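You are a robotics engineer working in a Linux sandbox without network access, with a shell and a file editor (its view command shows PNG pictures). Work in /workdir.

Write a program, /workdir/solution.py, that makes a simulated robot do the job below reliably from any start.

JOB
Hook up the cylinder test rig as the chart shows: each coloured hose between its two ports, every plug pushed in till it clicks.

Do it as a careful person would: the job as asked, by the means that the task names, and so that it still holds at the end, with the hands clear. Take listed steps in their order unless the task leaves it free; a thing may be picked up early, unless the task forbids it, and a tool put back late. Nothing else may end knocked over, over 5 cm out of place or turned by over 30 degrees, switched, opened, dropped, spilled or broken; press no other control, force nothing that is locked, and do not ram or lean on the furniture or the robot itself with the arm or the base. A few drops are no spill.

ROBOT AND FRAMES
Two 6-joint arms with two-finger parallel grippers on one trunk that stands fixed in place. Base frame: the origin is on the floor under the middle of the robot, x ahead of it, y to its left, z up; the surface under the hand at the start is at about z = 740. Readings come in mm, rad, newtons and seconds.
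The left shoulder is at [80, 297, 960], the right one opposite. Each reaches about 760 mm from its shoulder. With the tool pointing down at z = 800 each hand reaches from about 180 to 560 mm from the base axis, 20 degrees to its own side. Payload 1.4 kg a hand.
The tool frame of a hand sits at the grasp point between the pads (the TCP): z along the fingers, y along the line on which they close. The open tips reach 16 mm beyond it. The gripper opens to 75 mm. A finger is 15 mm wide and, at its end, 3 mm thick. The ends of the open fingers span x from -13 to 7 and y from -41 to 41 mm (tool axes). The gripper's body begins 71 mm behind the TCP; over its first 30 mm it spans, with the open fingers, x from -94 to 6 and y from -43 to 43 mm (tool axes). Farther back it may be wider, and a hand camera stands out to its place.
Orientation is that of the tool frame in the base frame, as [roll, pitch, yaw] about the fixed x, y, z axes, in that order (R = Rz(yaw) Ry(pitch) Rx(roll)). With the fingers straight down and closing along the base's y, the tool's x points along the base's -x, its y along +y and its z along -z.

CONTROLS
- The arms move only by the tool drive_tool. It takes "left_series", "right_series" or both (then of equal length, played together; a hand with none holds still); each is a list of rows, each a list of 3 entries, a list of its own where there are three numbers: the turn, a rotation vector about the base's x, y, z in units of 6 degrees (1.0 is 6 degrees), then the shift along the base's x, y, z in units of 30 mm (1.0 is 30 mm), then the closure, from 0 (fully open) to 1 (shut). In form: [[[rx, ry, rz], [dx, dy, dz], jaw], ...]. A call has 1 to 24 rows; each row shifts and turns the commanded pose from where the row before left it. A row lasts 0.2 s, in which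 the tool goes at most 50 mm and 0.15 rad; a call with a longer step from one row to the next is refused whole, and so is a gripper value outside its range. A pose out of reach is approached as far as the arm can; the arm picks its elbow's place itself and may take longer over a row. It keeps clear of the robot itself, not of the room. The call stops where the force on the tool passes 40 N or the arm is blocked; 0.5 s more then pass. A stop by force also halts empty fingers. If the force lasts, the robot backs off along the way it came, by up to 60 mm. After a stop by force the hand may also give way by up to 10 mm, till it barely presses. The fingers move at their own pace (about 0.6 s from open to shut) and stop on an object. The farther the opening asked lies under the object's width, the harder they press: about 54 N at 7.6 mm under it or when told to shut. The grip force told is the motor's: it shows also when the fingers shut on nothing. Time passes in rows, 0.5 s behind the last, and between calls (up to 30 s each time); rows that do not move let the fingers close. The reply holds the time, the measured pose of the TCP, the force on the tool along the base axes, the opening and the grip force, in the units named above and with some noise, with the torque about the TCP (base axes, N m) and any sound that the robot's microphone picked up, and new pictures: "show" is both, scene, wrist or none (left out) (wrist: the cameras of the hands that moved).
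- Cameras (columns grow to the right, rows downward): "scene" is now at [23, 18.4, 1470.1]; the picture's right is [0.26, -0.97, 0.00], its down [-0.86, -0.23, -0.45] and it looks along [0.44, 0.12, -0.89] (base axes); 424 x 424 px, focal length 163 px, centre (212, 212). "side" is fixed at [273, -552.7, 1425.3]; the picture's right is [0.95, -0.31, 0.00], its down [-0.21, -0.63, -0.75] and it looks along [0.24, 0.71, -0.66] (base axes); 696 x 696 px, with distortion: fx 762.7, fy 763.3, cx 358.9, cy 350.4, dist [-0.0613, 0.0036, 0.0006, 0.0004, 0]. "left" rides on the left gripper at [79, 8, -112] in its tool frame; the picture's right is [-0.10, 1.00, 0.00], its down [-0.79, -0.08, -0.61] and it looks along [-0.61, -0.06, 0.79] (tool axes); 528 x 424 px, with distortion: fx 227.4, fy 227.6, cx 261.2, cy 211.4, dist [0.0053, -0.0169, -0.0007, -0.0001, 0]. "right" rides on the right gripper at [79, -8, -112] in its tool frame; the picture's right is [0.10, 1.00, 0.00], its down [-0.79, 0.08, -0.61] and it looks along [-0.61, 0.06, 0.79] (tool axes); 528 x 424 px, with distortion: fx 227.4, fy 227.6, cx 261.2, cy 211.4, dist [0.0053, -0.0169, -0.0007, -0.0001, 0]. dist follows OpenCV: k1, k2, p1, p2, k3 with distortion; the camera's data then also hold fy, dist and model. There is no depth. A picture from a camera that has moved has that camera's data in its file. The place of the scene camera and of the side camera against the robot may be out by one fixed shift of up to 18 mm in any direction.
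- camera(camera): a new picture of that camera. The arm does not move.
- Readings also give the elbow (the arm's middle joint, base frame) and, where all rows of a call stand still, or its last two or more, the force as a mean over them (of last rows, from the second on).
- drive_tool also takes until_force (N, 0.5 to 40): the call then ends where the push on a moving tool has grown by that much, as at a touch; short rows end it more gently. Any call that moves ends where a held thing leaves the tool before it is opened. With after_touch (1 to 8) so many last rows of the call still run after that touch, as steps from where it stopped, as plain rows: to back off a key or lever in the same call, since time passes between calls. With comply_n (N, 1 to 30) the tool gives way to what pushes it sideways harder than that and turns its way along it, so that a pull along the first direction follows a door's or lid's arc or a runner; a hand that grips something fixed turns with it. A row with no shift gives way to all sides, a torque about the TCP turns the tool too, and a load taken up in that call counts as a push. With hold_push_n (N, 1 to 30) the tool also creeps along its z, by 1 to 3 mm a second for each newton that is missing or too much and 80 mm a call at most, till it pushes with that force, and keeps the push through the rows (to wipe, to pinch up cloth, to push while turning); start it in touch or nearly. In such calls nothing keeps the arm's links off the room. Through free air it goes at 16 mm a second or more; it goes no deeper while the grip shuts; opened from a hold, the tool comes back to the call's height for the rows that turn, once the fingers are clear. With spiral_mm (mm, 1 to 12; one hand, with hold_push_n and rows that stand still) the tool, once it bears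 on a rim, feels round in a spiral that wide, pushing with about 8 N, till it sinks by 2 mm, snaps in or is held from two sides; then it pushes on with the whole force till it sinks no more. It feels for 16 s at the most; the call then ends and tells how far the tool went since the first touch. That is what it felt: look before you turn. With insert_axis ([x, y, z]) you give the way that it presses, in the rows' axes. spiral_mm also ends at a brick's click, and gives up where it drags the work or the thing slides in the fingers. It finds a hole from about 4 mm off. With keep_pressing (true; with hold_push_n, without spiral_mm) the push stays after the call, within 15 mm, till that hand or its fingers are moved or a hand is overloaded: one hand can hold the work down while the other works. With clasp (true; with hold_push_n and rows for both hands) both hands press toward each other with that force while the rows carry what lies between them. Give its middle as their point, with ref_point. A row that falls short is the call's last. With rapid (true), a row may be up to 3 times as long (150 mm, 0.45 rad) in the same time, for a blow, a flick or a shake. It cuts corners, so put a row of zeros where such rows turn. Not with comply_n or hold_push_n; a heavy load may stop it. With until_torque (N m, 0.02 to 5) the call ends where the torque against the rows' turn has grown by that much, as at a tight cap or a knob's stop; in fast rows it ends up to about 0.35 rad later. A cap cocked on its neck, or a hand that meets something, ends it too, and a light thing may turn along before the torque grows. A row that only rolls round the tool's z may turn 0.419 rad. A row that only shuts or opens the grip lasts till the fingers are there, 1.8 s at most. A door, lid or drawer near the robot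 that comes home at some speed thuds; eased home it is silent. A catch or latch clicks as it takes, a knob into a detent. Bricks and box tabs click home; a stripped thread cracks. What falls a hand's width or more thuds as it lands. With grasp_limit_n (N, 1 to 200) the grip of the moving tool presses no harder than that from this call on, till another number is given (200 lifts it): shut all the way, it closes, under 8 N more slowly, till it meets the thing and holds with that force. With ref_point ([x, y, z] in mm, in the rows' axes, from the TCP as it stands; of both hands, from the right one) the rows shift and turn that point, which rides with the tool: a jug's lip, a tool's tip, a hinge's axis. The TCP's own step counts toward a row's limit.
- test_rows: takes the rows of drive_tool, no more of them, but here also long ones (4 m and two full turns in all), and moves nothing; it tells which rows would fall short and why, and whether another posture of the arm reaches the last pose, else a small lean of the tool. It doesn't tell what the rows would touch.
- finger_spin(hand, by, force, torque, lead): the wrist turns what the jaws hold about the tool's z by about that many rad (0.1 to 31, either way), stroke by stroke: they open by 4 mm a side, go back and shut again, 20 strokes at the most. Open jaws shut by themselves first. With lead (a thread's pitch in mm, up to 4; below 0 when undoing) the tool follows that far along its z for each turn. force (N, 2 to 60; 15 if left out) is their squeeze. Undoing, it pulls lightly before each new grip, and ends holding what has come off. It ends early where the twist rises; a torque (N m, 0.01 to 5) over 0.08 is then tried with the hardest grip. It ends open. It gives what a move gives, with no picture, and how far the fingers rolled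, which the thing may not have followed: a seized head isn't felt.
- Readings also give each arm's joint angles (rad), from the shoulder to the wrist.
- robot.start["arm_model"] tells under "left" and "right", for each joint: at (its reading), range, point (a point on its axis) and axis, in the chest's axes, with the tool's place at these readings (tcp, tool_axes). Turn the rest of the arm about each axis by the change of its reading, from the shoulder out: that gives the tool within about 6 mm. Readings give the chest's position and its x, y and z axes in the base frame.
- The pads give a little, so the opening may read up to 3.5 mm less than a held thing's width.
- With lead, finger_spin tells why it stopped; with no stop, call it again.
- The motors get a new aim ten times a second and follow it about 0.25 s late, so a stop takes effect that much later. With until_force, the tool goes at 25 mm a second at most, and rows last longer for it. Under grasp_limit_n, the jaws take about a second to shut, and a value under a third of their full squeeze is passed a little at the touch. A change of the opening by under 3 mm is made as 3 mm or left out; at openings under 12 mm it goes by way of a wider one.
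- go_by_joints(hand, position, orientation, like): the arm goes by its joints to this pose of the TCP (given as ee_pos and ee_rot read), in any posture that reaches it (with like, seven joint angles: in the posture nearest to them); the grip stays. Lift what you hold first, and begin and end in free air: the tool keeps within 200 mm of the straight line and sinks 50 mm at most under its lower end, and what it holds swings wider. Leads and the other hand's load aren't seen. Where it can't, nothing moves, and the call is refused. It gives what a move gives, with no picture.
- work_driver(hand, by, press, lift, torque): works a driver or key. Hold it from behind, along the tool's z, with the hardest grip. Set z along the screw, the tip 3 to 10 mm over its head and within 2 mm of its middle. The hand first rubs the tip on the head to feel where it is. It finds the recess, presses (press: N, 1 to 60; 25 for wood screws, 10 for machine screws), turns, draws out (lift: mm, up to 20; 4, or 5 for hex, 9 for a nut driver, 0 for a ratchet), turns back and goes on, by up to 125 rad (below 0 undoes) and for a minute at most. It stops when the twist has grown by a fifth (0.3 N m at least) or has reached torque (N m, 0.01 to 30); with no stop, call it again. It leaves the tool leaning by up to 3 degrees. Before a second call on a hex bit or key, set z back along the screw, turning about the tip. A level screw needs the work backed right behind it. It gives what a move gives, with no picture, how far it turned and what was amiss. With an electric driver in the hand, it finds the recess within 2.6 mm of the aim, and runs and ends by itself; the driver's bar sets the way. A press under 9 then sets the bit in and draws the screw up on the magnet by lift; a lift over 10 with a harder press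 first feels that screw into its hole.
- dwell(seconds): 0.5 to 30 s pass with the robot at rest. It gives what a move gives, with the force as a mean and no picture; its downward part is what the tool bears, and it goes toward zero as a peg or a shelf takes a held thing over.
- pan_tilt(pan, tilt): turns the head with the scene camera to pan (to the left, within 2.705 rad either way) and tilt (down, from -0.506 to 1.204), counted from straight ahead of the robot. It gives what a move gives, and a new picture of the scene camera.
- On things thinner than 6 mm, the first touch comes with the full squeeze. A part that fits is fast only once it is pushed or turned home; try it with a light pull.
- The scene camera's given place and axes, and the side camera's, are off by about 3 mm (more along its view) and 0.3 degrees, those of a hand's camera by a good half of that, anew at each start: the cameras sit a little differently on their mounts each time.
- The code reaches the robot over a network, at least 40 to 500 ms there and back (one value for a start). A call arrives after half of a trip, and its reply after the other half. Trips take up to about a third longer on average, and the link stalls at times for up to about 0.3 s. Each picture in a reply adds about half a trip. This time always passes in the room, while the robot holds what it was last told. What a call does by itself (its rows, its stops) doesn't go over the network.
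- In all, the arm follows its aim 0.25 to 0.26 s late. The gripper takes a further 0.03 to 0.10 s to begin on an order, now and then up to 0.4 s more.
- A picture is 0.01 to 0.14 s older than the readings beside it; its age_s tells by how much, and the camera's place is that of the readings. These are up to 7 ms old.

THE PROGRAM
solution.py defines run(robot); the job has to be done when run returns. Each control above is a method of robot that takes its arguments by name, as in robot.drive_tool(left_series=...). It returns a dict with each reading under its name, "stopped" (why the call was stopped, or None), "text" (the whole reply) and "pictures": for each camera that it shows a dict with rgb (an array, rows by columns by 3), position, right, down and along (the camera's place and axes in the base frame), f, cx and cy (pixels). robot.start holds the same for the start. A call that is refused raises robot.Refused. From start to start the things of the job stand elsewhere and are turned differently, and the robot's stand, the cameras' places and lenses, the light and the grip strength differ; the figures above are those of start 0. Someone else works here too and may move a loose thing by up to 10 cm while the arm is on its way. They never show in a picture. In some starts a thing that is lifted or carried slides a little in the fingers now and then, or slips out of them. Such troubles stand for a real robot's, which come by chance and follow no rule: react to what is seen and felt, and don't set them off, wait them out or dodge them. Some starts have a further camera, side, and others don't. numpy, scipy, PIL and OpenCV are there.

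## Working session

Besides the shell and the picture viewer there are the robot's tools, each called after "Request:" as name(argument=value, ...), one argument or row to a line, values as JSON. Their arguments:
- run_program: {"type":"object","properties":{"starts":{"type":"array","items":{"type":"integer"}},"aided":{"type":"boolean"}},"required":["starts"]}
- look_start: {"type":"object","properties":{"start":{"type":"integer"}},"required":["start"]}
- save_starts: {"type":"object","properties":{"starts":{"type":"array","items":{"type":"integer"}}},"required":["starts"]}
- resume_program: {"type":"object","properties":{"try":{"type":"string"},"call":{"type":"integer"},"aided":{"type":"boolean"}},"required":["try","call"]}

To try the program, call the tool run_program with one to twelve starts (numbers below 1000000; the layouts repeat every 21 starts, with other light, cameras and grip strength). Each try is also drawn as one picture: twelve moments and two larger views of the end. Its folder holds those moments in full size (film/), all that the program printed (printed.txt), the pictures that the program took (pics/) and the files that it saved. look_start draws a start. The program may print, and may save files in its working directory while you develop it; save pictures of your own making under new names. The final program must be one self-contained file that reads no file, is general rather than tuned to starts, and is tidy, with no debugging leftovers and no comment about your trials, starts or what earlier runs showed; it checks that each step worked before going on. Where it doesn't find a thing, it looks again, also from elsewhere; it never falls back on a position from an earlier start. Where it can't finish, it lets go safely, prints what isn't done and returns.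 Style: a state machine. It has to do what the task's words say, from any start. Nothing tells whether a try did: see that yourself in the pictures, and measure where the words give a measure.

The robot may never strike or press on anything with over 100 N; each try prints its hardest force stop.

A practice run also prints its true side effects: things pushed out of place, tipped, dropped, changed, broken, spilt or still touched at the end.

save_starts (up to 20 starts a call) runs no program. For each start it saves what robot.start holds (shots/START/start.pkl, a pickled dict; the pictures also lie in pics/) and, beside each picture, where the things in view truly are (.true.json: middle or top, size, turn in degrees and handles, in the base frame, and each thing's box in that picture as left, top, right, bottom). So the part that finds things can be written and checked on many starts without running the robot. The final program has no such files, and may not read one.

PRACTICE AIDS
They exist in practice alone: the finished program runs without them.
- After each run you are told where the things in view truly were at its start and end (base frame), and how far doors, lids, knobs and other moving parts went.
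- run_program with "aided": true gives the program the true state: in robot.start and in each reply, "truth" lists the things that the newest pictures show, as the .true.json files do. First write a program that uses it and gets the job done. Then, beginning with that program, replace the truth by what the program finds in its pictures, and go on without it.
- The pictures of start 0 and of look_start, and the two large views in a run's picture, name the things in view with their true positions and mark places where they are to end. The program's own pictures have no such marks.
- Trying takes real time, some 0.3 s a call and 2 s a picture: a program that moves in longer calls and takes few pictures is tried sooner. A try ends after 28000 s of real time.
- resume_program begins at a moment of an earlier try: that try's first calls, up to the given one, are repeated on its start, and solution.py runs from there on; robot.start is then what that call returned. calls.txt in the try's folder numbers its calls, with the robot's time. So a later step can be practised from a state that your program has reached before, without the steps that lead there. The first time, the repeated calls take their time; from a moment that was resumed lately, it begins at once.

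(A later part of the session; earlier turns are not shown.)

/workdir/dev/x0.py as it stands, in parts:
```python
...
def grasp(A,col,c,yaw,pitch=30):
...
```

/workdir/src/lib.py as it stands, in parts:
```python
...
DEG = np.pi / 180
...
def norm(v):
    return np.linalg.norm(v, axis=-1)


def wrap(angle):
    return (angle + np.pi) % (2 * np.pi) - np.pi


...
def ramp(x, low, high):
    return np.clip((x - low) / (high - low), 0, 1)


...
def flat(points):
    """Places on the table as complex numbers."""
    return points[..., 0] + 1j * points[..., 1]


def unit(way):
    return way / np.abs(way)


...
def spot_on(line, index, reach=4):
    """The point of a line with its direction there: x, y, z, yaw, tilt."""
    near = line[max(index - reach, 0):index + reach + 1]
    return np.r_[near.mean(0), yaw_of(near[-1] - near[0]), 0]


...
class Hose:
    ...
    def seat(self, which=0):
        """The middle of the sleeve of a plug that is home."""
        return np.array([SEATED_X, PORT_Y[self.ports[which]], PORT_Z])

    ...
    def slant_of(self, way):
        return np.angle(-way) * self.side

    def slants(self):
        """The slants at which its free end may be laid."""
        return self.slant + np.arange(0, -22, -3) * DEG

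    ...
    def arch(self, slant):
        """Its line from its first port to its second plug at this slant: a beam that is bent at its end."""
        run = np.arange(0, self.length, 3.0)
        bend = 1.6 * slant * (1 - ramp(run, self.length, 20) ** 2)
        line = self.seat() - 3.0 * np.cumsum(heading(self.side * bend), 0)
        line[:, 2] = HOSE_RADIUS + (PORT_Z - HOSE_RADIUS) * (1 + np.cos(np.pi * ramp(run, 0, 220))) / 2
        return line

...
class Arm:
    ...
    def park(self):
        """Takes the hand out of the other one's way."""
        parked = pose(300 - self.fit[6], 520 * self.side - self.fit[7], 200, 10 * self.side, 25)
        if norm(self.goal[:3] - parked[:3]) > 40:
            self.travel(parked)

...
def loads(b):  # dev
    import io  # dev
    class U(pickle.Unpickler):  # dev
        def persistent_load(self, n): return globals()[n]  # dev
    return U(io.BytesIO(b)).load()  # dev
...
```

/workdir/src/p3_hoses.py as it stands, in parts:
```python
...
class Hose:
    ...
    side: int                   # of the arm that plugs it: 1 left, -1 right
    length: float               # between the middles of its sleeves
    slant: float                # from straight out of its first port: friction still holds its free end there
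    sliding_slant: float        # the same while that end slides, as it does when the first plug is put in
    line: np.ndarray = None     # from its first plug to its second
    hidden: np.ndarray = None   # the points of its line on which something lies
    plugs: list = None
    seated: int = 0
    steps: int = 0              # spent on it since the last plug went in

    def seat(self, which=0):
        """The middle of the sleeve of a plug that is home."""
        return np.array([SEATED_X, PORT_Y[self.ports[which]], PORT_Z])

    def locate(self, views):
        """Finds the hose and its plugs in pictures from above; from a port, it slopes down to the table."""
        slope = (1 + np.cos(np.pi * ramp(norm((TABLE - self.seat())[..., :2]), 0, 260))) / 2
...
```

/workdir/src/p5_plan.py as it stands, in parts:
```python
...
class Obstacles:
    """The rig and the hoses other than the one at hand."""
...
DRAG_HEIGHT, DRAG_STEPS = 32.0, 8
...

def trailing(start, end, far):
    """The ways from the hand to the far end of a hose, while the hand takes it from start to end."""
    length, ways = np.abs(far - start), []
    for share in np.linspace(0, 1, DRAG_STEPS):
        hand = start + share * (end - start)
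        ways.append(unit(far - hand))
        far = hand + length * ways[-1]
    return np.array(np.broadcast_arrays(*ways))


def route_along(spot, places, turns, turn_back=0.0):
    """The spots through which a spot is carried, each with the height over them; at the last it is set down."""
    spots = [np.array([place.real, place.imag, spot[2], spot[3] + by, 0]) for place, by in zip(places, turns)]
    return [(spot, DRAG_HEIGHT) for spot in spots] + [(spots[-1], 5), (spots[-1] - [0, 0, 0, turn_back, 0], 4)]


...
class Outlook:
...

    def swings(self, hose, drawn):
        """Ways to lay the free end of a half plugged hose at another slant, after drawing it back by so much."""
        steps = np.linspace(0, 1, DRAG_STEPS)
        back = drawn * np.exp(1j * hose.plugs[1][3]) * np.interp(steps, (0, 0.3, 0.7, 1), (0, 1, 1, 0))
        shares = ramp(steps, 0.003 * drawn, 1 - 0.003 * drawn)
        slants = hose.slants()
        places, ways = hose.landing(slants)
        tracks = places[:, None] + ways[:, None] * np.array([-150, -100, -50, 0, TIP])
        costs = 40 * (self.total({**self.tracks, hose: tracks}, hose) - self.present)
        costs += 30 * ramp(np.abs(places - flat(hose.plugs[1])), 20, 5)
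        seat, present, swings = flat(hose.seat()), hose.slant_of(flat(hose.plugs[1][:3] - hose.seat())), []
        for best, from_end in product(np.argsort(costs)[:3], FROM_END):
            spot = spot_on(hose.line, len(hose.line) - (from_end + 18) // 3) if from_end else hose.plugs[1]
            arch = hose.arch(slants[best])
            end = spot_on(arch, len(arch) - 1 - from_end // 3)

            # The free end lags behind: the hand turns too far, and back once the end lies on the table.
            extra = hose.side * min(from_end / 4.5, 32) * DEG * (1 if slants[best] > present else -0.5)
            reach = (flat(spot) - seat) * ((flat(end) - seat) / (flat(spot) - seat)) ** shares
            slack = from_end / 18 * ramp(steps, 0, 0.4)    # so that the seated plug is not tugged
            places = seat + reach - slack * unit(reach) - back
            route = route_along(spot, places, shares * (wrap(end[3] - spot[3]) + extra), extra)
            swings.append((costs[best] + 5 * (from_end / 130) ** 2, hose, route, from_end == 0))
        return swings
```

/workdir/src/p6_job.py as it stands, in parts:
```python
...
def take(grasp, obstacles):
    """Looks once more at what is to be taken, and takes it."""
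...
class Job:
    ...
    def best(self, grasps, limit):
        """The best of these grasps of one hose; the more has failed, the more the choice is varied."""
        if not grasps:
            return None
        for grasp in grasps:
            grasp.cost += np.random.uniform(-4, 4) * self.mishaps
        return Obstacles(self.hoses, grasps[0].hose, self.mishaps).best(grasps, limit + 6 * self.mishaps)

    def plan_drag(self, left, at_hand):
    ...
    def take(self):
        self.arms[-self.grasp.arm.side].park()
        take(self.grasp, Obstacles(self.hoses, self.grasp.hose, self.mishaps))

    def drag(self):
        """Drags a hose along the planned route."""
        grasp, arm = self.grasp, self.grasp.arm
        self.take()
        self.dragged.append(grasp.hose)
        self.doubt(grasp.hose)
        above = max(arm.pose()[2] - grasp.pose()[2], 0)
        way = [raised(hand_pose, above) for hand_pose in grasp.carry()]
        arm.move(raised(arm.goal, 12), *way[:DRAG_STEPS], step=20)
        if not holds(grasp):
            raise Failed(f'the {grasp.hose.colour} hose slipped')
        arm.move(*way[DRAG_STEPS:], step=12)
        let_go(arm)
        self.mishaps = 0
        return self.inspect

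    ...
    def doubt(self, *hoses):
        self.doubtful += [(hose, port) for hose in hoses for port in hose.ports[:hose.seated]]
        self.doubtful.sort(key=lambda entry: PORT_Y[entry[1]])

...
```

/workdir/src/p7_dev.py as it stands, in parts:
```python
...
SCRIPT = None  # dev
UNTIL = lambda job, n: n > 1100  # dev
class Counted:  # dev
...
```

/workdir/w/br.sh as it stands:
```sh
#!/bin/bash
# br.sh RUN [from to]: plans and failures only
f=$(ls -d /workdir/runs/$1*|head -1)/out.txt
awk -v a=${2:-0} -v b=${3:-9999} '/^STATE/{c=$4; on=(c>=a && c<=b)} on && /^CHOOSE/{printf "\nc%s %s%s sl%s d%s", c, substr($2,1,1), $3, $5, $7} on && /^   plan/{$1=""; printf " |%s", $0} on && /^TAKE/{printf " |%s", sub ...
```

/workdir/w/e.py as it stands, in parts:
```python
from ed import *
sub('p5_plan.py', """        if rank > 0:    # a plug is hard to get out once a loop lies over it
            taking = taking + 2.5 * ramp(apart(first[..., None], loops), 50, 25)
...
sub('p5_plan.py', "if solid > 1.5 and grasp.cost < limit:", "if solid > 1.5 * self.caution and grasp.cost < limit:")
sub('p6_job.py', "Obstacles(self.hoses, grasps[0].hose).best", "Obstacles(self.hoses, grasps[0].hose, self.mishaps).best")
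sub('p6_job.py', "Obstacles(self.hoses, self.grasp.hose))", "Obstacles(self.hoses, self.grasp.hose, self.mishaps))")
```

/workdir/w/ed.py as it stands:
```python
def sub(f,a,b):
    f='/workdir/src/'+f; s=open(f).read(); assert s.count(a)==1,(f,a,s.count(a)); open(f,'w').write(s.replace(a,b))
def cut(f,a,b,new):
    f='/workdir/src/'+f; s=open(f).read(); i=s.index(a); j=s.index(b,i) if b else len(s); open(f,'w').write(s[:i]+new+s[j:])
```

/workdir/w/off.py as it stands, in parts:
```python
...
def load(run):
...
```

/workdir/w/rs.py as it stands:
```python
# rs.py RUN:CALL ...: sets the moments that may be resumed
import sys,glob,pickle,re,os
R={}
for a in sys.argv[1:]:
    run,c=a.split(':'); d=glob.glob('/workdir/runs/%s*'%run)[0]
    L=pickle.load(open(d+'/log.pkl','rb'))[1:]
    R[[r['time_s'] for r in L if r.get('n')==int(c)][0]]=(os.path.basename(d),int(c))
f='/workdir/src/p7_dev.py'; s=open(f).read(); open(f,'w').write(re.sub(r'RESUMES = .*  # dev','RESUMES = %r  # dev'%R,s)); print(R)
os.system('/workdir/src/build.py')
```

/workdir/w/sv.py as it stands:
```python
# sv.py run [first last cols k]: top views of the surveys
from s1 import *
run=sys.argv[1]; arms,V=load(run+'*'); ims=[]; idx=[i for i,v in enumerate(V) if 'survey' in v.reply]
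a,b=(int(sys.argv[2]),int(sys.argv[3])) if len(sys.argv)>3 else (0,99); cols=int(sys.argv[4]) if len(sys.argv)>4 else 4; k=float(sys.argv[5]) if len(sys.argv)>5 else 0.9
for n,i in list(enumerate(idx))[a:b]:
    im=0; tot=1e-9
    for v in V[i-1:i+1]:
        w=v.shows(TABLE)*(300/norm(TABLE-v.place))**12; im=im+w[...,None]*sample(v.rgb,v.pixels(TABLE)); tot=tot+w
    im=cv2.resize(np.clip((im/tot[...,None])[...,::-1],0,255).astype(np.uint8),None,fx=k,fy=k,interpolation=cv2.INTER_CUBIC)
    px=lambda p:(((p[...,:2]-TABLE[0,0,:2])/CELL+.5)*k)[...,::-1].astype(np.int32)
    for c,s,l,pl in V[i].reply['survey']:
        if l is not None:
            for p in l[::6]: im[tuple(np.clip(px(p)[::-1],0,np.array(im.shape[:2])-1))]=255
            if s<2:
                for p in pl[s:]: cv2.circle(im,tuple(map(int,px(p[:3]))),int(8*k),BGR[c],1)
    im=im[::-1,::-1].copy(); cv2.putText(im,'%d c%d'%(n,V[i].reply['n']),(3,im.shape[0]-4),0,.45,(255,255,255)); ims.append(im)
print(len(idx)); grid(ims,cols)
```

```bash
cd /workdir/w; ./br.sh 044_start42019 | cut -c1-130 | awk '{k=$0; sub(/^c[0-9]+ /,"",k); sub(/sl-?[0-9]+ d[0-9]+/,"",k); if(k==p){n++}else{if(n)print "  x"n; n=0; print}; p=k}'; ./br.sh 044_start84020 | cut -c1-130; python3 sv.py 044_start84004 3 15 4 0.9
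```

```text
  x1
c26 g0 sl38 d244 | move red [-160 146 95] [[-109 315 86]] cost -52 |l yaw-84 r0
c47 g0 sl38 d244 | move yellow [-36 132 90] [[-181 195 113]] cost -39 |l yaw-90 r14
c68 g0 sl38 d243 | plug green [-147 -277 -76] cost 0 |r yaw-77 r0
c100 g1 sl29 d291 | plug green [-276 15 131] cost 6 |r yaw131 r7
c137 y0 sl81 d216 | move yellow [-92 -11 116] [[-235 95 83]] cost -57 |r yaw117 r14
c161 y0 sl29 d245 | plug yellow [-208 283 86] cost 8 |l yaw78 r0 !! the yellow hose is not where it was
c168 y0 sl29 d246 | plug yellow [-208 283 85] cost 11 |l yaw78 r0 !! the yellow hose is not where it was
c175 y0 sl28 d243 | move yellow [-208 283 86] [[-163 295 77]] cost -79 |l yaw-94 r0 !! the yellow hose is not where it was
c182 y0 sl29 d246 | move blue [-15 -175 -80] [[-73 -245 -87]] cost -23 |r yaw-80 r20
c205 y0 sl29 d246 | plug yellow [-208 283 85] cost 8 |l yaw77 r0 !! the yellow hose is not where it was
c212 y0 sl28 d243 | plug yellow [-208 283 85] cost 6 |l yaw77 r0 !! the yellow hose is not where it was
c219 y0 sl29 d246 | move yellow [-208 283 86] [[-163 295 77]] cost -78 |l yaw-94 r0 !! the yellow hose is not where it was
c226 y0 sl28 d243 | plug yellow [-207 284 86] cost 3 |l yaw78 r7 !! the yellow hose is not where it was
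c233 y0 sl29 d245 | plug yellow [-199 291 85] cost -4 |l yaw86 r7 !! the yellow hose is not where it was
c240 y0 sl29 d245 | move yellow [-199 292 84] [[-163 295 77]] cost -74 |l yaw-96 r0 !! the yellow hose is not where it was
c247 y0 sl28 d243 | plug yellow [-197 283 85] cost -10 |l yaw77 r0 !! the yellow hose is not where it was
c254 y0 sl29 d245 | plug yellow [-199 291 85] cost -15 |l yaw78 r-7 !! the yellow hose is not where it was
c261 y0 sl29 d246 | move yellow [-197 284 85] [[-163 295 79]] cost -100 |l yaw-94 r0 !! the yellow hose is not where it was
c268 y0 sl28 d243 | plug yellow [-208 283 85] cost -21 |l yaw77 r0 !! the yellow hose is not where it was
c275 y0 sl28 d243 | plug yellow [-207 284 85] cost -21 |l yaw78 r14 !! the yellow hose is not where it was
c282 b0 sl85 d418 | move blue [-60 188 89] [[-163 135 103]] cost -33 |r yaw90 r0
c304 b0 sl69 d390 | move yellow [-207 283 85] [[-181 335 81]] cost -14 |l yaw-95 r0 !! the yellow hose is not where it was
c311 b0 sl69 d390 | plug blue [-59 -290 -81] cost 1 |r yaw-82 r0
c350 y0 sl29 d245 | plug yellow [-198 292 83] cost 0 |l yaw84 r0 !! the yellow hose is not where it was
c357 y0 sl29 d246 | plug yellow [-199 292 85] cost 2 |l yaw85 r7 !! the yellow hose is not where it was
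c364 y0 sl28 d243 | move yellow [-198 292 83] [[-163 275 75]] cost -67 |l yaw84 r0 !! the yellow hose is not where it was
c372 y0 sl28 d244 | plug yellow [-199 292 84] cost -9 |l yaw84 r0 !! the yellow hose is not where it was
c379 y0 sl28 d243 | plug yellow [-208 284 85] cost -4 |l yaw85 r21 !! the yellow hose is not where it was
c386 y0 sl29 d246 | move yellow [-208 283 85] [[-163 295 77]] cost -92 |l yaw-94 r7 !! the yellow hose is not where it was
c393 y0 sl29 d246 | plug yellow [-197 284 85] cost -13 |l yaw86 r21 !! the yellow hose is not where it was
c400 y0 sl29 d246 | plug yellow [-208 283 85] cost -9 |l yaw77 r21 !! the yellow hose is not where it was
c407 y0 sl29 d246 | move yellow [-207 284 85] [[-163 295 76]] cost -98 |l yaw86 r14 !! the yellow hose is not where it was
c414 y0 sl28 d243 | plug yellow [-197 283 85] cost -20 |l yaw77 r7 !! the yellow hose is not where it was
c421 y0 sl28 d243 | plug yellow [-208 283 86] cost -24 |l yaw78 r7 !! the yellow hose is not where it was
c428 y0 sl28 d243 | move yellow [-208 283 85] [[-163 295 76]] cost -117 |l yaw-94 r7 !! the yellow hose is not where it was
c435 y0 sl29 d246 | plug yellow [-199 292 84] cost -36 |l yaw84 r7 !! the yellow hose is not where it was
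c442 y0 sl29 d246 | plug yellow [-199 292 84] cost -41 |l yaw85 r14 !! the yellow hose is not where it was
c449 y0 sl28 d243 | move yellow [-202 238 -94] [[-91 175 -126]] cost -103 |r yaw85 r0
c468 y0 sl32 d250 | plug yellow [-41 231 46] cost 0 |l yaw46 r0
c504 y1 sl25 d296 | plug yellow [-290 3 -140] cost 6 |l yaw-140 r-7
c544 b1 sl66 d378 | plug blue [-176 116 86] cost 41 |r yaw71 r-21
c621 r0 sl69 d274 | plug red [-108 315 87] cost 0 |l yaw87 r0
c658 r1 sl31 d287 | plug red [-267 113 -126] cost 2 |l yaw-127 r0

c27 g0 sl59 d359 | move green [-187 -127 -83] [[-91 -165 -67]] cost -136 |l yaw-84 r0
c47 g0 sl55 d308 | move red [-172 -52 -82] [[-73 -5 -61]] cost -16 |l yaw-82 r0
c67 g0 sl60 d301 | plug green [-81 -156 -67] cost 0 |r yaw-68 r0
c101 g1 sl36 d283 | plug green [-250 40 121] cost 21 |r yaw122 r21
c139 y0 sl86 d278 | move yellow [-56 169 90] [[-145 255 103]] cost -43 |l yaw-90 r0
c160 y0 sl95 d196 | move yellow [-82 72 116] [[-199 155 81]] cost -92 |l yaw-63 r0
c181 y0 sl29 d178 | move yellow [-192 352 84] [[-73 175 56]] cost -39 |l yaw85 r0
c202 y0 sl58 d285 | move blue [-103 222 58] [[-127 135 59]] cost -32 |r yaw58 r0
c222 y0 sl58 d284 | move blue [-206 -276 -79] [[-73 -265 -61]] cost -40 |r yaw-79 r-7
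c244 y0 sl58 d284 | move blue [-186 147 87] [[-55 135 70]] cost -20 |r yaw87 r0
c264 y0 sl58 d284 | plug yellow [-78 177 66] cost 0 |l yaw67 r0
c305 y1 sl40 d281 | plug yellow [-237 -53 -116] cost 7 |l yaw-117 r-14
c387 b0 sl84 d369 | plug blue [-96 -280 -70] cost 0 |r yaw-71 r0
c424 b1 sl80 d351 | move red [-188 122 -47] [[-73 195 -88]] cost -25 |r yaw132 r7
c445 b1 sl80 d351 | move blue [-136 -0 83] [[-198 -28 91]] cost -21 |r yaw83 r0
c469 b1 sl62 d368 | plug blue [-192 98 86] cost 4 |r yaw87 r-7
c506 r0 sl79 d247 | plug red [-86 323 101] cost 15 |l yaw87 r0 SHORT
c557 r1 sl62 d267 | move red [-127 175 -103] [[-144 207 -127]] cost -17 |l yaw-104 r0
c580 r1 sl62 d237 | move red [-155 175 -98] [[-163 182 -120]] cost -14 |l yaw-98 r0
c605 r1 sl43 d273 | plug red [-221 76 -103] cost 4 |l yaw-104 r-7
46
```

View /workdir/w/v.png

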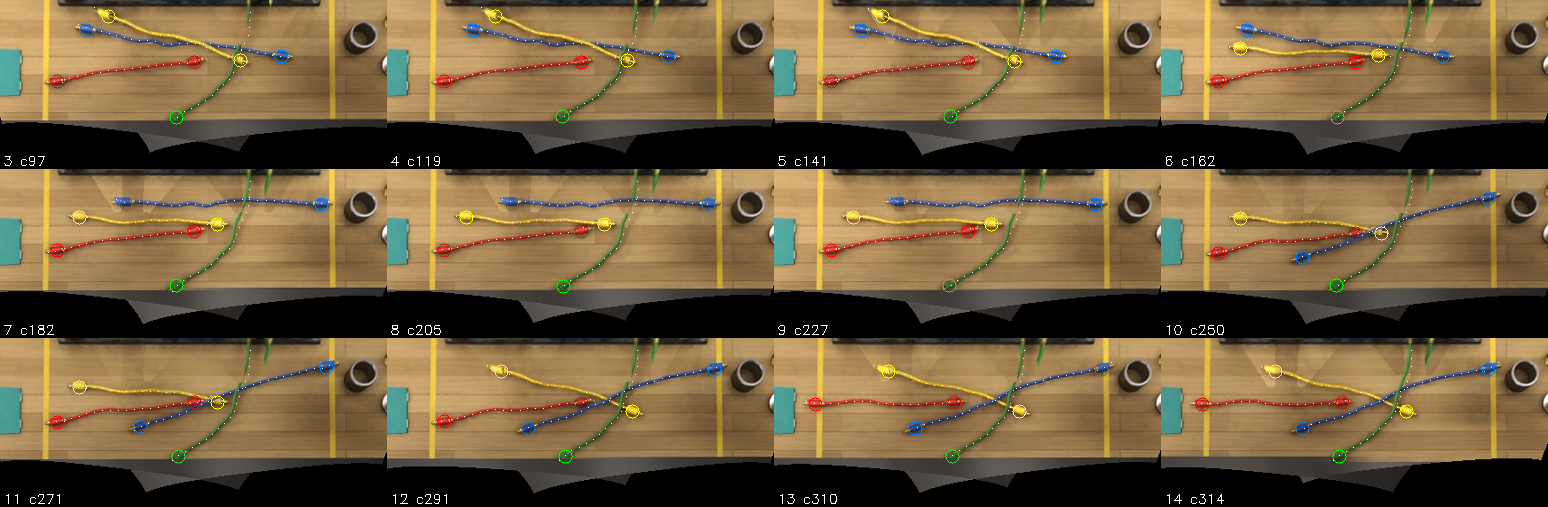

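```bash
cd /workdir/w; cat > sw.py <<'E'
from off import *; import os
lib.say=lambda *a:None
rows=[]
for run in sys.argv[1:]:
  for D in sorted(glob.glob('/workdir/runs/%s*'%run)):
    st=pickle.load(open(D+'/states.pkl','rb')); ks=sorted(k for k in st if k!='start'); S=[lib.loads(st[k]) for k in ks]
    for i,(name,job) in enumerate(S):
        if name=='drag' and job.grasp.hose.seated:
            g=job.grasp; h=g.hose; nxt=[(n,j) for n,j in S[i+1:] if n in('drag','plug','recover')]
            if not nxt or nxt[0][0]=='recover': continue
            h2=[x for x in nxt[0][1].hoses if x.colour==h.colour][0]
            if h2.line is None or h2.seated!=1: continue
            sl=lambda x:x.slant_of(flat(x.plugs[1][:3]-x.seat()))/DEG
            fe=3*(len(h.line)-norm(h.line[:,:2]-g.spot[:2]).argmin())-18
            hs=lambda s:h.slant_of(flat(s[:3]-h.seat()))/DEG
            arcs=[(abs(hs(spot_on(h.arch(s),len(h.arch(s))-1-max(fe,0)//3))-hs(g.route[-1][0])),s/DEG) for s in h.slants()]
            rows.append((h.colour[0],int(round(fe/5)*5),round(sl(h)),round(min(arcs)[1]),round(sl(h2)),os.path.basename(D)[:3]+':'+os.path.basename(D)[9:]))
from collections import Counter
for r,n in sorted(Counter(rows).items()):
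    if r[0]!='b': print('%s fe%d %d>%d=%d %s%s'%(*r,' x%d'%n if n>1 else ''),end=' | ')
E
python3 sw.py 031 044 | fold -w 200; grep -A12 "^STATE plug call 161" ../runs/044_start42019/out.txt | cut -c1-150; python3 - <<'E'
import cv2,glob,numpy as np,pickle
D='/workdir/runs/044_start42019'; log=pickle.load(open(D+'/log.pkl','rb')); R=[r for r in log[1:] if 'shot' in r]
pics=sorted(glob.glob(D+'/pics/*_left.png')+glob.glob(D+'/pics/*_right.png'),key=lambda f:int(f.split('/')[-1].split('_')[0]))[2:]
f=[p for r,p in zip(R,pics) if 157<=r['n']<=182 and 'left' in p]; print(f)
cv2.imwrite('v.png',np.hstack([cv2.imread(p) for p in (f[0],f[1],f[5])]))
E
```

```text
g fe130 21>35=35 044:84004 | g fe130 27>47=37 031:214 | g fe130 30>47=42 044:84008 | g fe130 31>47=42 031:218 | g fe130 32>47=37 044:42004 | g fe130 32>47=41 044:126008 | g fe130 32>47=52 044:42008 | 
g fe130 33>41=35 044:84004 | g fe130 33>47=39 031:197 | g fe130 34>38=33 044:84004 | g fe130 34>41=35 044:84004 | g fe130 34>44=34 044:84004 | g fe130 34>44=35 044:84004 | g fe130 34>47=37 044:126004 
| g fe130 35>38=36 044:84004 | g fe130 35>41=33 044:84004 | g fe130 35>41=34 044:84004 | g fe130 35>41=35 044:84004 x2 | g fe130 35>44=35 044:84004 | g fe130 35>44=36 044:84004 | g fe130 35>44=37 044:
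84004 | g fe130 35>47=35 044:84004 | g fe130 35>47=36 044:84004 x2 | g fe130 36>41=38 044:84004 | g fe130 36>44=34 044:84004 | g fe130 36>44=35 044:84004 | g fe130 36>47=35 044:84004 | g fe130 37>41=3
4 044:84004 | g fe200 31>41=41 044:42020 | r fe130 29>47=41 031:209 | r fe130 29>47=41 031:230 | r fe130 30>47=42 044:42020 | r fe130 32>47=40 044:126020 | r fe130 62>47=43 044:84020 | r fe160 30>44=3
8 044:126004 | r fe160 62>47=62 044:84020 | r fe200 23>41=38 031:214 | r fe200 27>41=38 031:193 | r fe200 28>44=45 044:84008 | r fe200 29>44=45 044:42004 | r fe200 30>41=37 031:218 | r fe200 32>41=43 
031:197 | r fe200 32>44=44 044:42008 | r fe200 32>44=45 044:126008 | y fe55 51>47=46 044:84004 | y fe75 37>44=40 031:202 | y fe75 67>44=39 031:217 | y fe100 33>47=43 044:42004 | y fe100 34>47=37 044:1
26004 | y fe100 61>44=37 031:196 | y fe100 66>44=39 031:223 | y fe130 24>41=38 044:126008 | y fe130 27>41=39 044:126004 | y fe130 29>38=36 031:218 | y fe130 30>44=39 044:84008 | y fe130 31>41=38 031:2
14 | y fe130 31>44=39 031:197 | y fe130 33>47=44 031:230 | y fe130 63>41=29 044:42007 | y fe160 56>47=33 044:42004 | y fe200 30>44=42 031:193 | y fe200 49>35=46 031:209 | y fe200 52>35=49 044:126020 |
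 y fe200 54>35=49 031:209 | y fe200 55>35=50 044:42020 | y fe200 60>47=51 044:84004 | y fe200 67>41=37 031:202 | STATE plug call 161 cpu 30 t 332 00:27:02
right move [-177.3 -463.6  200.   -10.    25.     0. ] err [-2.9  1.  -1.8 -1.3 -1.   0.4] F [-1.2  1.7 -1.3] w 23.5
TAKE left yellow plug [-210.5  271.5   14.7   78.1   33.     0. ] 28 askew -8 cost 8 [162.2  73.1]
left move [-210.5  271.5   46.7   78.1   33.     0. ] err [-3.3 -1.   1.3  0.4 -0.9  1. ] F [0.4 0.5 1. ] w 28.4
  view #29 left ports 1 edges 27 innov [ 3.2  0.5 -0.1] [-0.  -0.3 -0. ]
   plug yellow [-211.2  269.4    7.6   88.6    0.1] score 0.80 quality 0.23
FAILED the yellow hose is not where it was
STATE recover call 164 cpu 31 t 343 00:27:07
STATE inspect call 164 cpu 31 t 343 00:27:07
STATE survey call 164 cpu 31 t 343 00:27:07
left move [-190.3  142.4  190.     0.     5.     0. ] err [ 3.4  2.5 -1.9  1.6  1.1 -0.8] F [-3.   2.3 -1.3] w 24.4
  view #30 left ports 2 edges 250 innov [1.1 0.6 0.5] [ 0.  -0.1  0.3]
right move [-186.7 -183.2  190.     0.     5.     0. ] err [4.  2.2 2.6 1.5 1.3 0.7] F [-2.4 -0.6 -1.8] w 23.5
['/workdir/runs/044_start42019/pics/194_left.png', '/workdir/runs/044_start42019/pics/197_left.png', '/workdir/runs/044_start42019/pics/200_left.png', '/workdir/runs/044_start42019/pics/205_left.png', '/workdir/runs/044_start42019/pics/208_left.png', '/workdir/runs/044_start42019/pics/213_left.png', '/workdir/runs/044_start42019/pics/216_left.png']
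```

View /workdir/w/v.png

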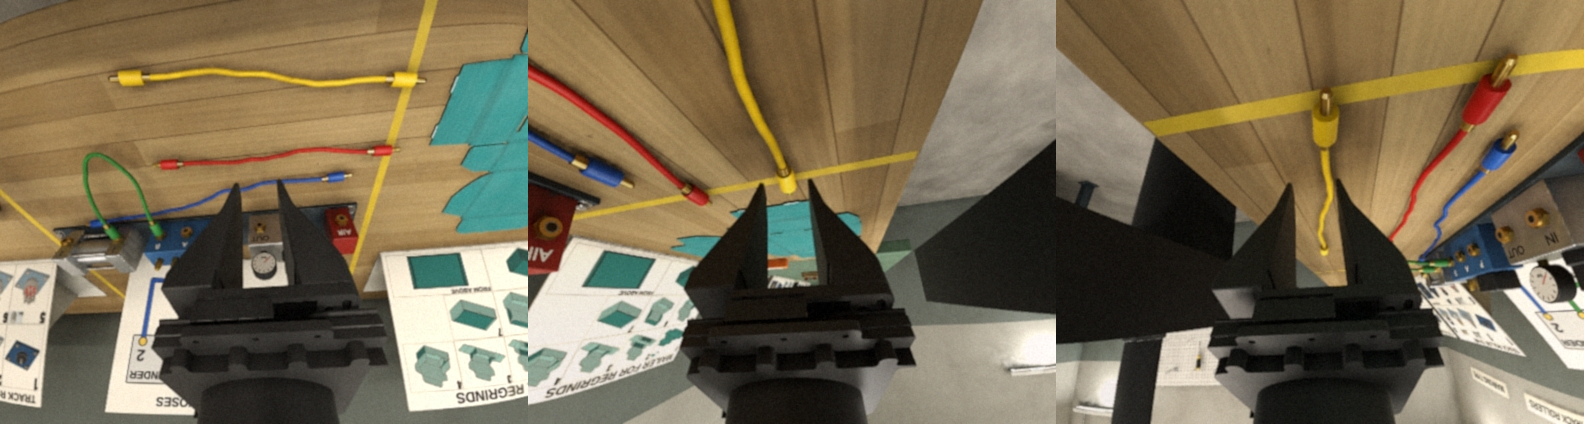

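```bash
cd /workdir/w; awk '/^STATE survey call 164/{on=1} on&&/^STATE choose/{exit} on' ../runs/044_start42019/out.txt | grep yellow | cut -c1-150; for d in ../runs/044*; do grep -E "^   (red|green|yellow|blue) 0 " $d/out.txt; done | awk '{k=substr($1,1,1); c[k" "$3]++} END{for(x in c) print x, c[x]}' | sort -k1,1 -k2,2n | awk '{printf "%s%s:%s ",$1,$2,$3}' | fold -w 200
```

```text
   plug yellow [-208.1  283.     7.5   85.8    0.1] score 0.87 quality 0.31
   plug yellow [-237.1    9.3    7.3  -95.3   -0.1] score 1.24 quality 0.65
   yellow 0 330 [-208.1  283.    85.8] [-237.1    9.3  -95.3]
b480:4 b483:16 b486:33 b489:53 b492:39 b495:12 b498:3 b501:13 b504:7 b507:2 g339:2 g342:3 g345:10 g348:9 g351:1 g354:7 g357:7 g363:2 r318:1 r339:1 r342:1 r348:4 r351:17 r354:55 r357:67 r360:69 r363:13
 r366:5 y330:20 y333:13 y351:2 y354:9 y357:19 y360:19 y363:15 y366:23 y369:10 y372:7 y378:1 y390:1 
```

```bash
cd /workdir/w; python3 - <<'E'
from ed import *
sub('p3_hoses.py',"""    steps: int = 0 ""","""    missed_at: tuple = ()       # the places where taking it has failed, since it was last taken
    swung_from: tuple = ()      # the places where its free end lay before each swing
    steps: int = 0 """)
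sub('p6_job.py',"""        self.arms[-self.grasp.arm.side].park()
        take(self.grasp, Obstacles(self.hoses, self.grasp.hose, self.mishaps))
""","""        grasp, hose = self.grasp, self.grasp.hose
        self.arms[-grasp.arm.side].park()
        hose.missed_at += (flat(grasp.spot),)
        take(grasp, Obstacles(self.hoses, hose, self.mishaps))
        hose.missed_at = ()
""")
sub('p6_job.py',"""        \"\"\"The best of these grasps of one hose; the more has failed, the more the choice is varied.\"\"\"
        if not grasps:
            return None
        for grasp in grasps:
            grasp.cost += np.random.uniform(-4, 4) * self.mishaps
        return Obstacles(self.hoses, grasps[0].hose, self.mishaps).best(grasps, limit + 6 * self.mishaps)
""","""        \"\"\"The best of these grasps of one spot; the more has failed, the more the choice is varied.\"\"\"
        if not grasps:
            return None
        hose = grasps[0].hose
        misses = times_near(grasps[0].spot, hose.missed_at)
        for grasp in grasps:
            grasp.cost += 25 * misses + np.random.uniform(-4, 4) * self.mishaps
        return Obstacles(self.hoses, hose, self.mishaps).best(grasps, limit + 6 * self.mishaps)
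""")
sub('p6_job.py',"""        self.doubt(grasp.hose)
""","""        if grasp.hose.seated:
            grasp.hose.swung_from += (flat(grasp.hose.plugs[1]),)
            self.doubt(grasp.hose)
""")
sub('p5_plan.py',"""def trailing(""","""def times_near(spot, places):
    return sum(abs(place - flat(spot)) < 22 for place in places)


def trailing(""")
cut('p5_plan.py',"    def swings(self","        slants = hose.slants()",'''    def swings(self, hose, drawn):
        """Ways to lay the free end of a half plugged hose at another slant, after drawing it back by so much."""
        steps = np.linspace(0, 1, DRAG_STEPS)
        back = drawn * np.exp(1j * hose.plugs[1][3]) * np.interp(steps, (0, 0.3, 0.7, 1), (0, 1, 1, 0))
        shares = ramp(steps, 0.003 * drawn, 1 - 0.003 * drawn)

        # A hose that has sprung back to where it lay is bent further on the way, so that it takes a set.
        further = times_near(hose.plugs[1], hose.swung_from) % 4 * 14 * DEG * np.interp(steps, (0, 5 / 7, 1), (0, 1, 0))
''')
cut('p5_plan.py',"            # The free end lags behind","            swings.append",'''            # The free end lags behind: the hand turns too far, and back once the end lies on the table.
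            way = hose.side * (1 if slants[best] > present else -0.5)
            extra = way * min(from_end / 4.5, 32) * DEG
            reach = (flat(spot) - seat) * ((flat(end) - seat) / (flat(spot) - seat)) ** shares
            reach *= np.exp((1j * way - 0.25) * further)
            slack = from_end / 18 * ramp(steps, 0, 0.4)    # so that the seated plug is not tugged
            turns = shares * (wrap(end[3] - spot[3]) + extra) + way * further
            route = route_along(spot, seat + reach - slack * unit(reach) - back, turns, extra)
''')
E
python3 rs.py 044_start84004:115 044_start42019:157; grep -n "STATE.*call 11[0-9]" ../runs/044_start84004/out.txt;  grep -n "STATE.*call 15[0-9]" ../runs/044_start42019/out.txt; sed -i 's/n > 1100  # dev/n > 300  # dev/' ../src/p7_dev.py; ../src/build.py
```

```text
{242.2: ('044_start84004', 115), 321.6: ('044_start42019', 157)}
198:STATE inspect call 112 cpu 28 t 233 00:26:04
202:STATE inspect call 115 cpu 28 t 242 00:26:09
203:STATE survey call 115 cpu 28 t 242 00:26:09
219:STATE choose call 119 cpu 29 t 250 00:26:14
223:STATE drag call 119 cpu 33 t 250 00:26:18
1985:STATE inspect call 1107 cpu 197 t 2247 00:54:07
263:STATE inspect call 157 cpu 27 t 322 00:26:52
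264:STATE survey call 157 cpu 27 t 322 00:26:52
```

```bash
cd /workdir; ls; ls src w; wc -l src/*.py solution.py; cat src/p7_dev.py; cat w/br.sh; cat w/rs.py
```

```text
dev
old
pics
runs
shots
solution.py
src
start0
w
src:
build.py
e1.py
e2.py
e3.py
lib.py
p1_geometry.py
p2_rig.py
p3_hoses.py
p4_arm.py
p5_plan.py
p6_job.py
p7_dev.py

w:
__pycache__
a.txt
b.txt
bl.py
bl2.py
br.sh
c1.py
c2.py
cal.pkl
e.py
ed.py
final.py
flex.py
fr.py
gp.py
hv.py
ins.sh
iv.py
k1.py
k2.py
lay.py
lead.py
lg.sh
loc.py
lp.py
lr.py
off.py
pf.py
pk.py
pq.py
q1.py
q2.py
q3.py
rs.py
s1.py
s_a.txt
s_b.txt
sim.py
sim0.txt
sim1.txt
sv.py
sw.py
tries.py
v.png
v1.png
va.png
x1.py
    11 src/build.py
     1 src/e1.py
    17 src/e2.py
    28 src/e3.py
  1724 src/lib.py
   208 src/p1_geometry.py
   223 src/p2_rig.py
   281 src/p3_hoses.py
   242 src/p4_arm.py
   288 src/p5_plan.py
   424 src/p6_job.py
    58 src/p7_dev.py
  1724 solution.py
  5229 total



RESUMES = {242.2: ('044_start84004', 115), 321.6: ('044_start42019', 157)}  # dev
SCRIPT = None  # dev
UNTIL = lambda job, n: n > 300  # dev
class Counted:  # dev
    def __init__(self, robot): self.r, self.start, self.Refused, self.n = robot, robot.start, robot.Refused, 0  # dev
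    def __getattr__(self, k):  # dev
        def f(**a):  # dev
            self.n += 1  # dev
            r = getattr(self.r, k)(**a); r['n'] = self.n; return r  # dev
        return f  # dev
    def __reduce__(self): return (int, (0,))  # dev
def dumps(o):  # dev
    import io; f = io.BytesIO(); p = pickle.Pickler(f)  # dev
    p.persistent_id = lambda x: x.__name__ if isinstance(x, type) and x.__module__ == Job.__module__ else None  # dev
    p.dump(o); return f.getvalue()  # dev
def loads(b):  # dev
    import io  # dev
    class U(pickle.Unpickler):  # dev
        def persistent_load(self, n): return globals()[n]  # dev
    return U(io.BytesIO(b)).load()  # dev
Arm.__getstate__ = lambda self: {k: v for k, v in self.__dict__.items() if k != 'reply'}  # dev
def peek(arm):  # dev
    r = arm.robot.camera(camera='side' if 'side' in arm.robot.start['pictures'] else 'scene')  # dev
    return r.get('truth')  # dev
def dev_run(robot):  # dev
    import time, traceback  # dev
    robot = Counted(robot)  # dev
    RESUME = min(RESUMES.items(), key=lambda kv: abs(kv[0] - robot.start['time_s']))[1] if robot.start['time_s'] > 1 else None  # dev
    if RESUME and len(RESUME) == 3:  # dev
        st = pickle.load(open('/workdir/runs/%s/states.pkl' % RESUME[0], 'rb')); now = robot.start; robot.start = st['start']; robot.n = RESUME[1]  # dev
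        job = loads(st[sorted(k for k in st if k != 'start')[1]])[1]; state = job.survey  # dev
        for a in job.arms.values(): a.robot = robot; a.read(now); a.start_over(); a.snaps = 0  # dev
        for h, n in zip(job.hoses, RESUME[2]): h.seated = n; h.line = h.loop() if n == 2 else None  # dev
        job.doubtful, job.loose = [], set()  # dev
        if min(RESUME[2]) == 2: job.doubt(*job.hoses); state = job.inspect  # dev
    elif RESUME:  # dev
        st = pickle.load(open('/workdir/runs/%s/states.pkl' % RESUME[0], 'rb')); robot.start = st['start']; robot.n = RESUME[1]  # dev
        name, job = loads(st[RESUME[1]]); state = getattr(job, name)  # dev
        for a in job.arms.values(): a.robot = robot; a.snaps = 0  # dev
    else:  # dev
        job = Job(robot); state = job.calibrate  # dev
    states = {'start': robot.start}  # dev
    try:  # dev
        if SCRIPT: state = SCRIPT(job)  # dev
        while state:  # dev
            say('STATE', state.__name__, 'call', robot.n, 'cpu %.0f' % time.process_time(), 't %.0f' % (LOG[-1]['time_s'] if LOG else 0), time.strftime('%H:%M:%S'))  # dev
            states[robot.n] = dumps((state.__name__, job))  # dev
            if UNTIL(job, robot.n): break  # dev
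            try: state = state()  # dev
            except Failed as failure: say('FAILED', failure); state = job.recover  # dev
        peek(job.arms[1])  # dev
    finally:  # dev
        for r in LOG: r.pop('pictures', None)  # dev
        pickle.dump([robot.start] + LOG, open('log.pkl', 'wb')); pickle.dump(states, open('states.pkl', 'wb'))  # dev

#!/bin/bash
# br.sh RUN [from to]: plans and failures only
f=$(ls -d /workdir/runs/$1*|head -1)/out.txt
awk -v a=${2:-0} -v b=${3:-9999} '/^STATE/{c=$4; on=(c>=a && c<=b)} on && /^CHOOSE/{printf "\nc%s %s%s sl%s d%s", c, substr($2,1,1), $3, $5, $7} on && /^   plan/{$1=""; printf " |%s", $0} on && /^TAKE/{printf " |%s", substr($2,1,1); match($0,/\[[^]]*\]/); s=substr($0,RSTART+1,RLENGTH-2); n=split(s,v," "); printf " yaw%.0f r%.0f", v[4], v[6]} on && /^FAILED/{$1=""; printf " !!%s", $0} on && /SHORT/{printf " SHORT"} END{print ""}' $f | sed -E 's/array\(//g; s/\)//g; s/ +/ /g; s/\[ /[/g; s/\.[0-9]?//g; s/ ?,//g; s/ \]/]/g; s/\[\] //'
# rs.py RUN:CALL ...: sets the moments that may be resumed
import sys,glob,pickle,re,os
R={}
for a in sys.argv[1:]:
    run,c=a.split(':'); d=glob.glob('/workdir/runs/%s*'%run)[0]
    L=pickle.load(open(d+'/log.pkl','rb'))[1:]
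    R[[r['time_s'] for r in L if r.get('n')==int(c)][0]]=(os.path.basename(d),int(c))
f='/workdir/src/p7_dev.py'; s=open(f).read(); open(f,'w').write(re.sub(r'RESUMES = .*  # dev','RESUMES = %r  # dev'%R,s)); print(R)
os.system('/workdir/src/build.py')
```

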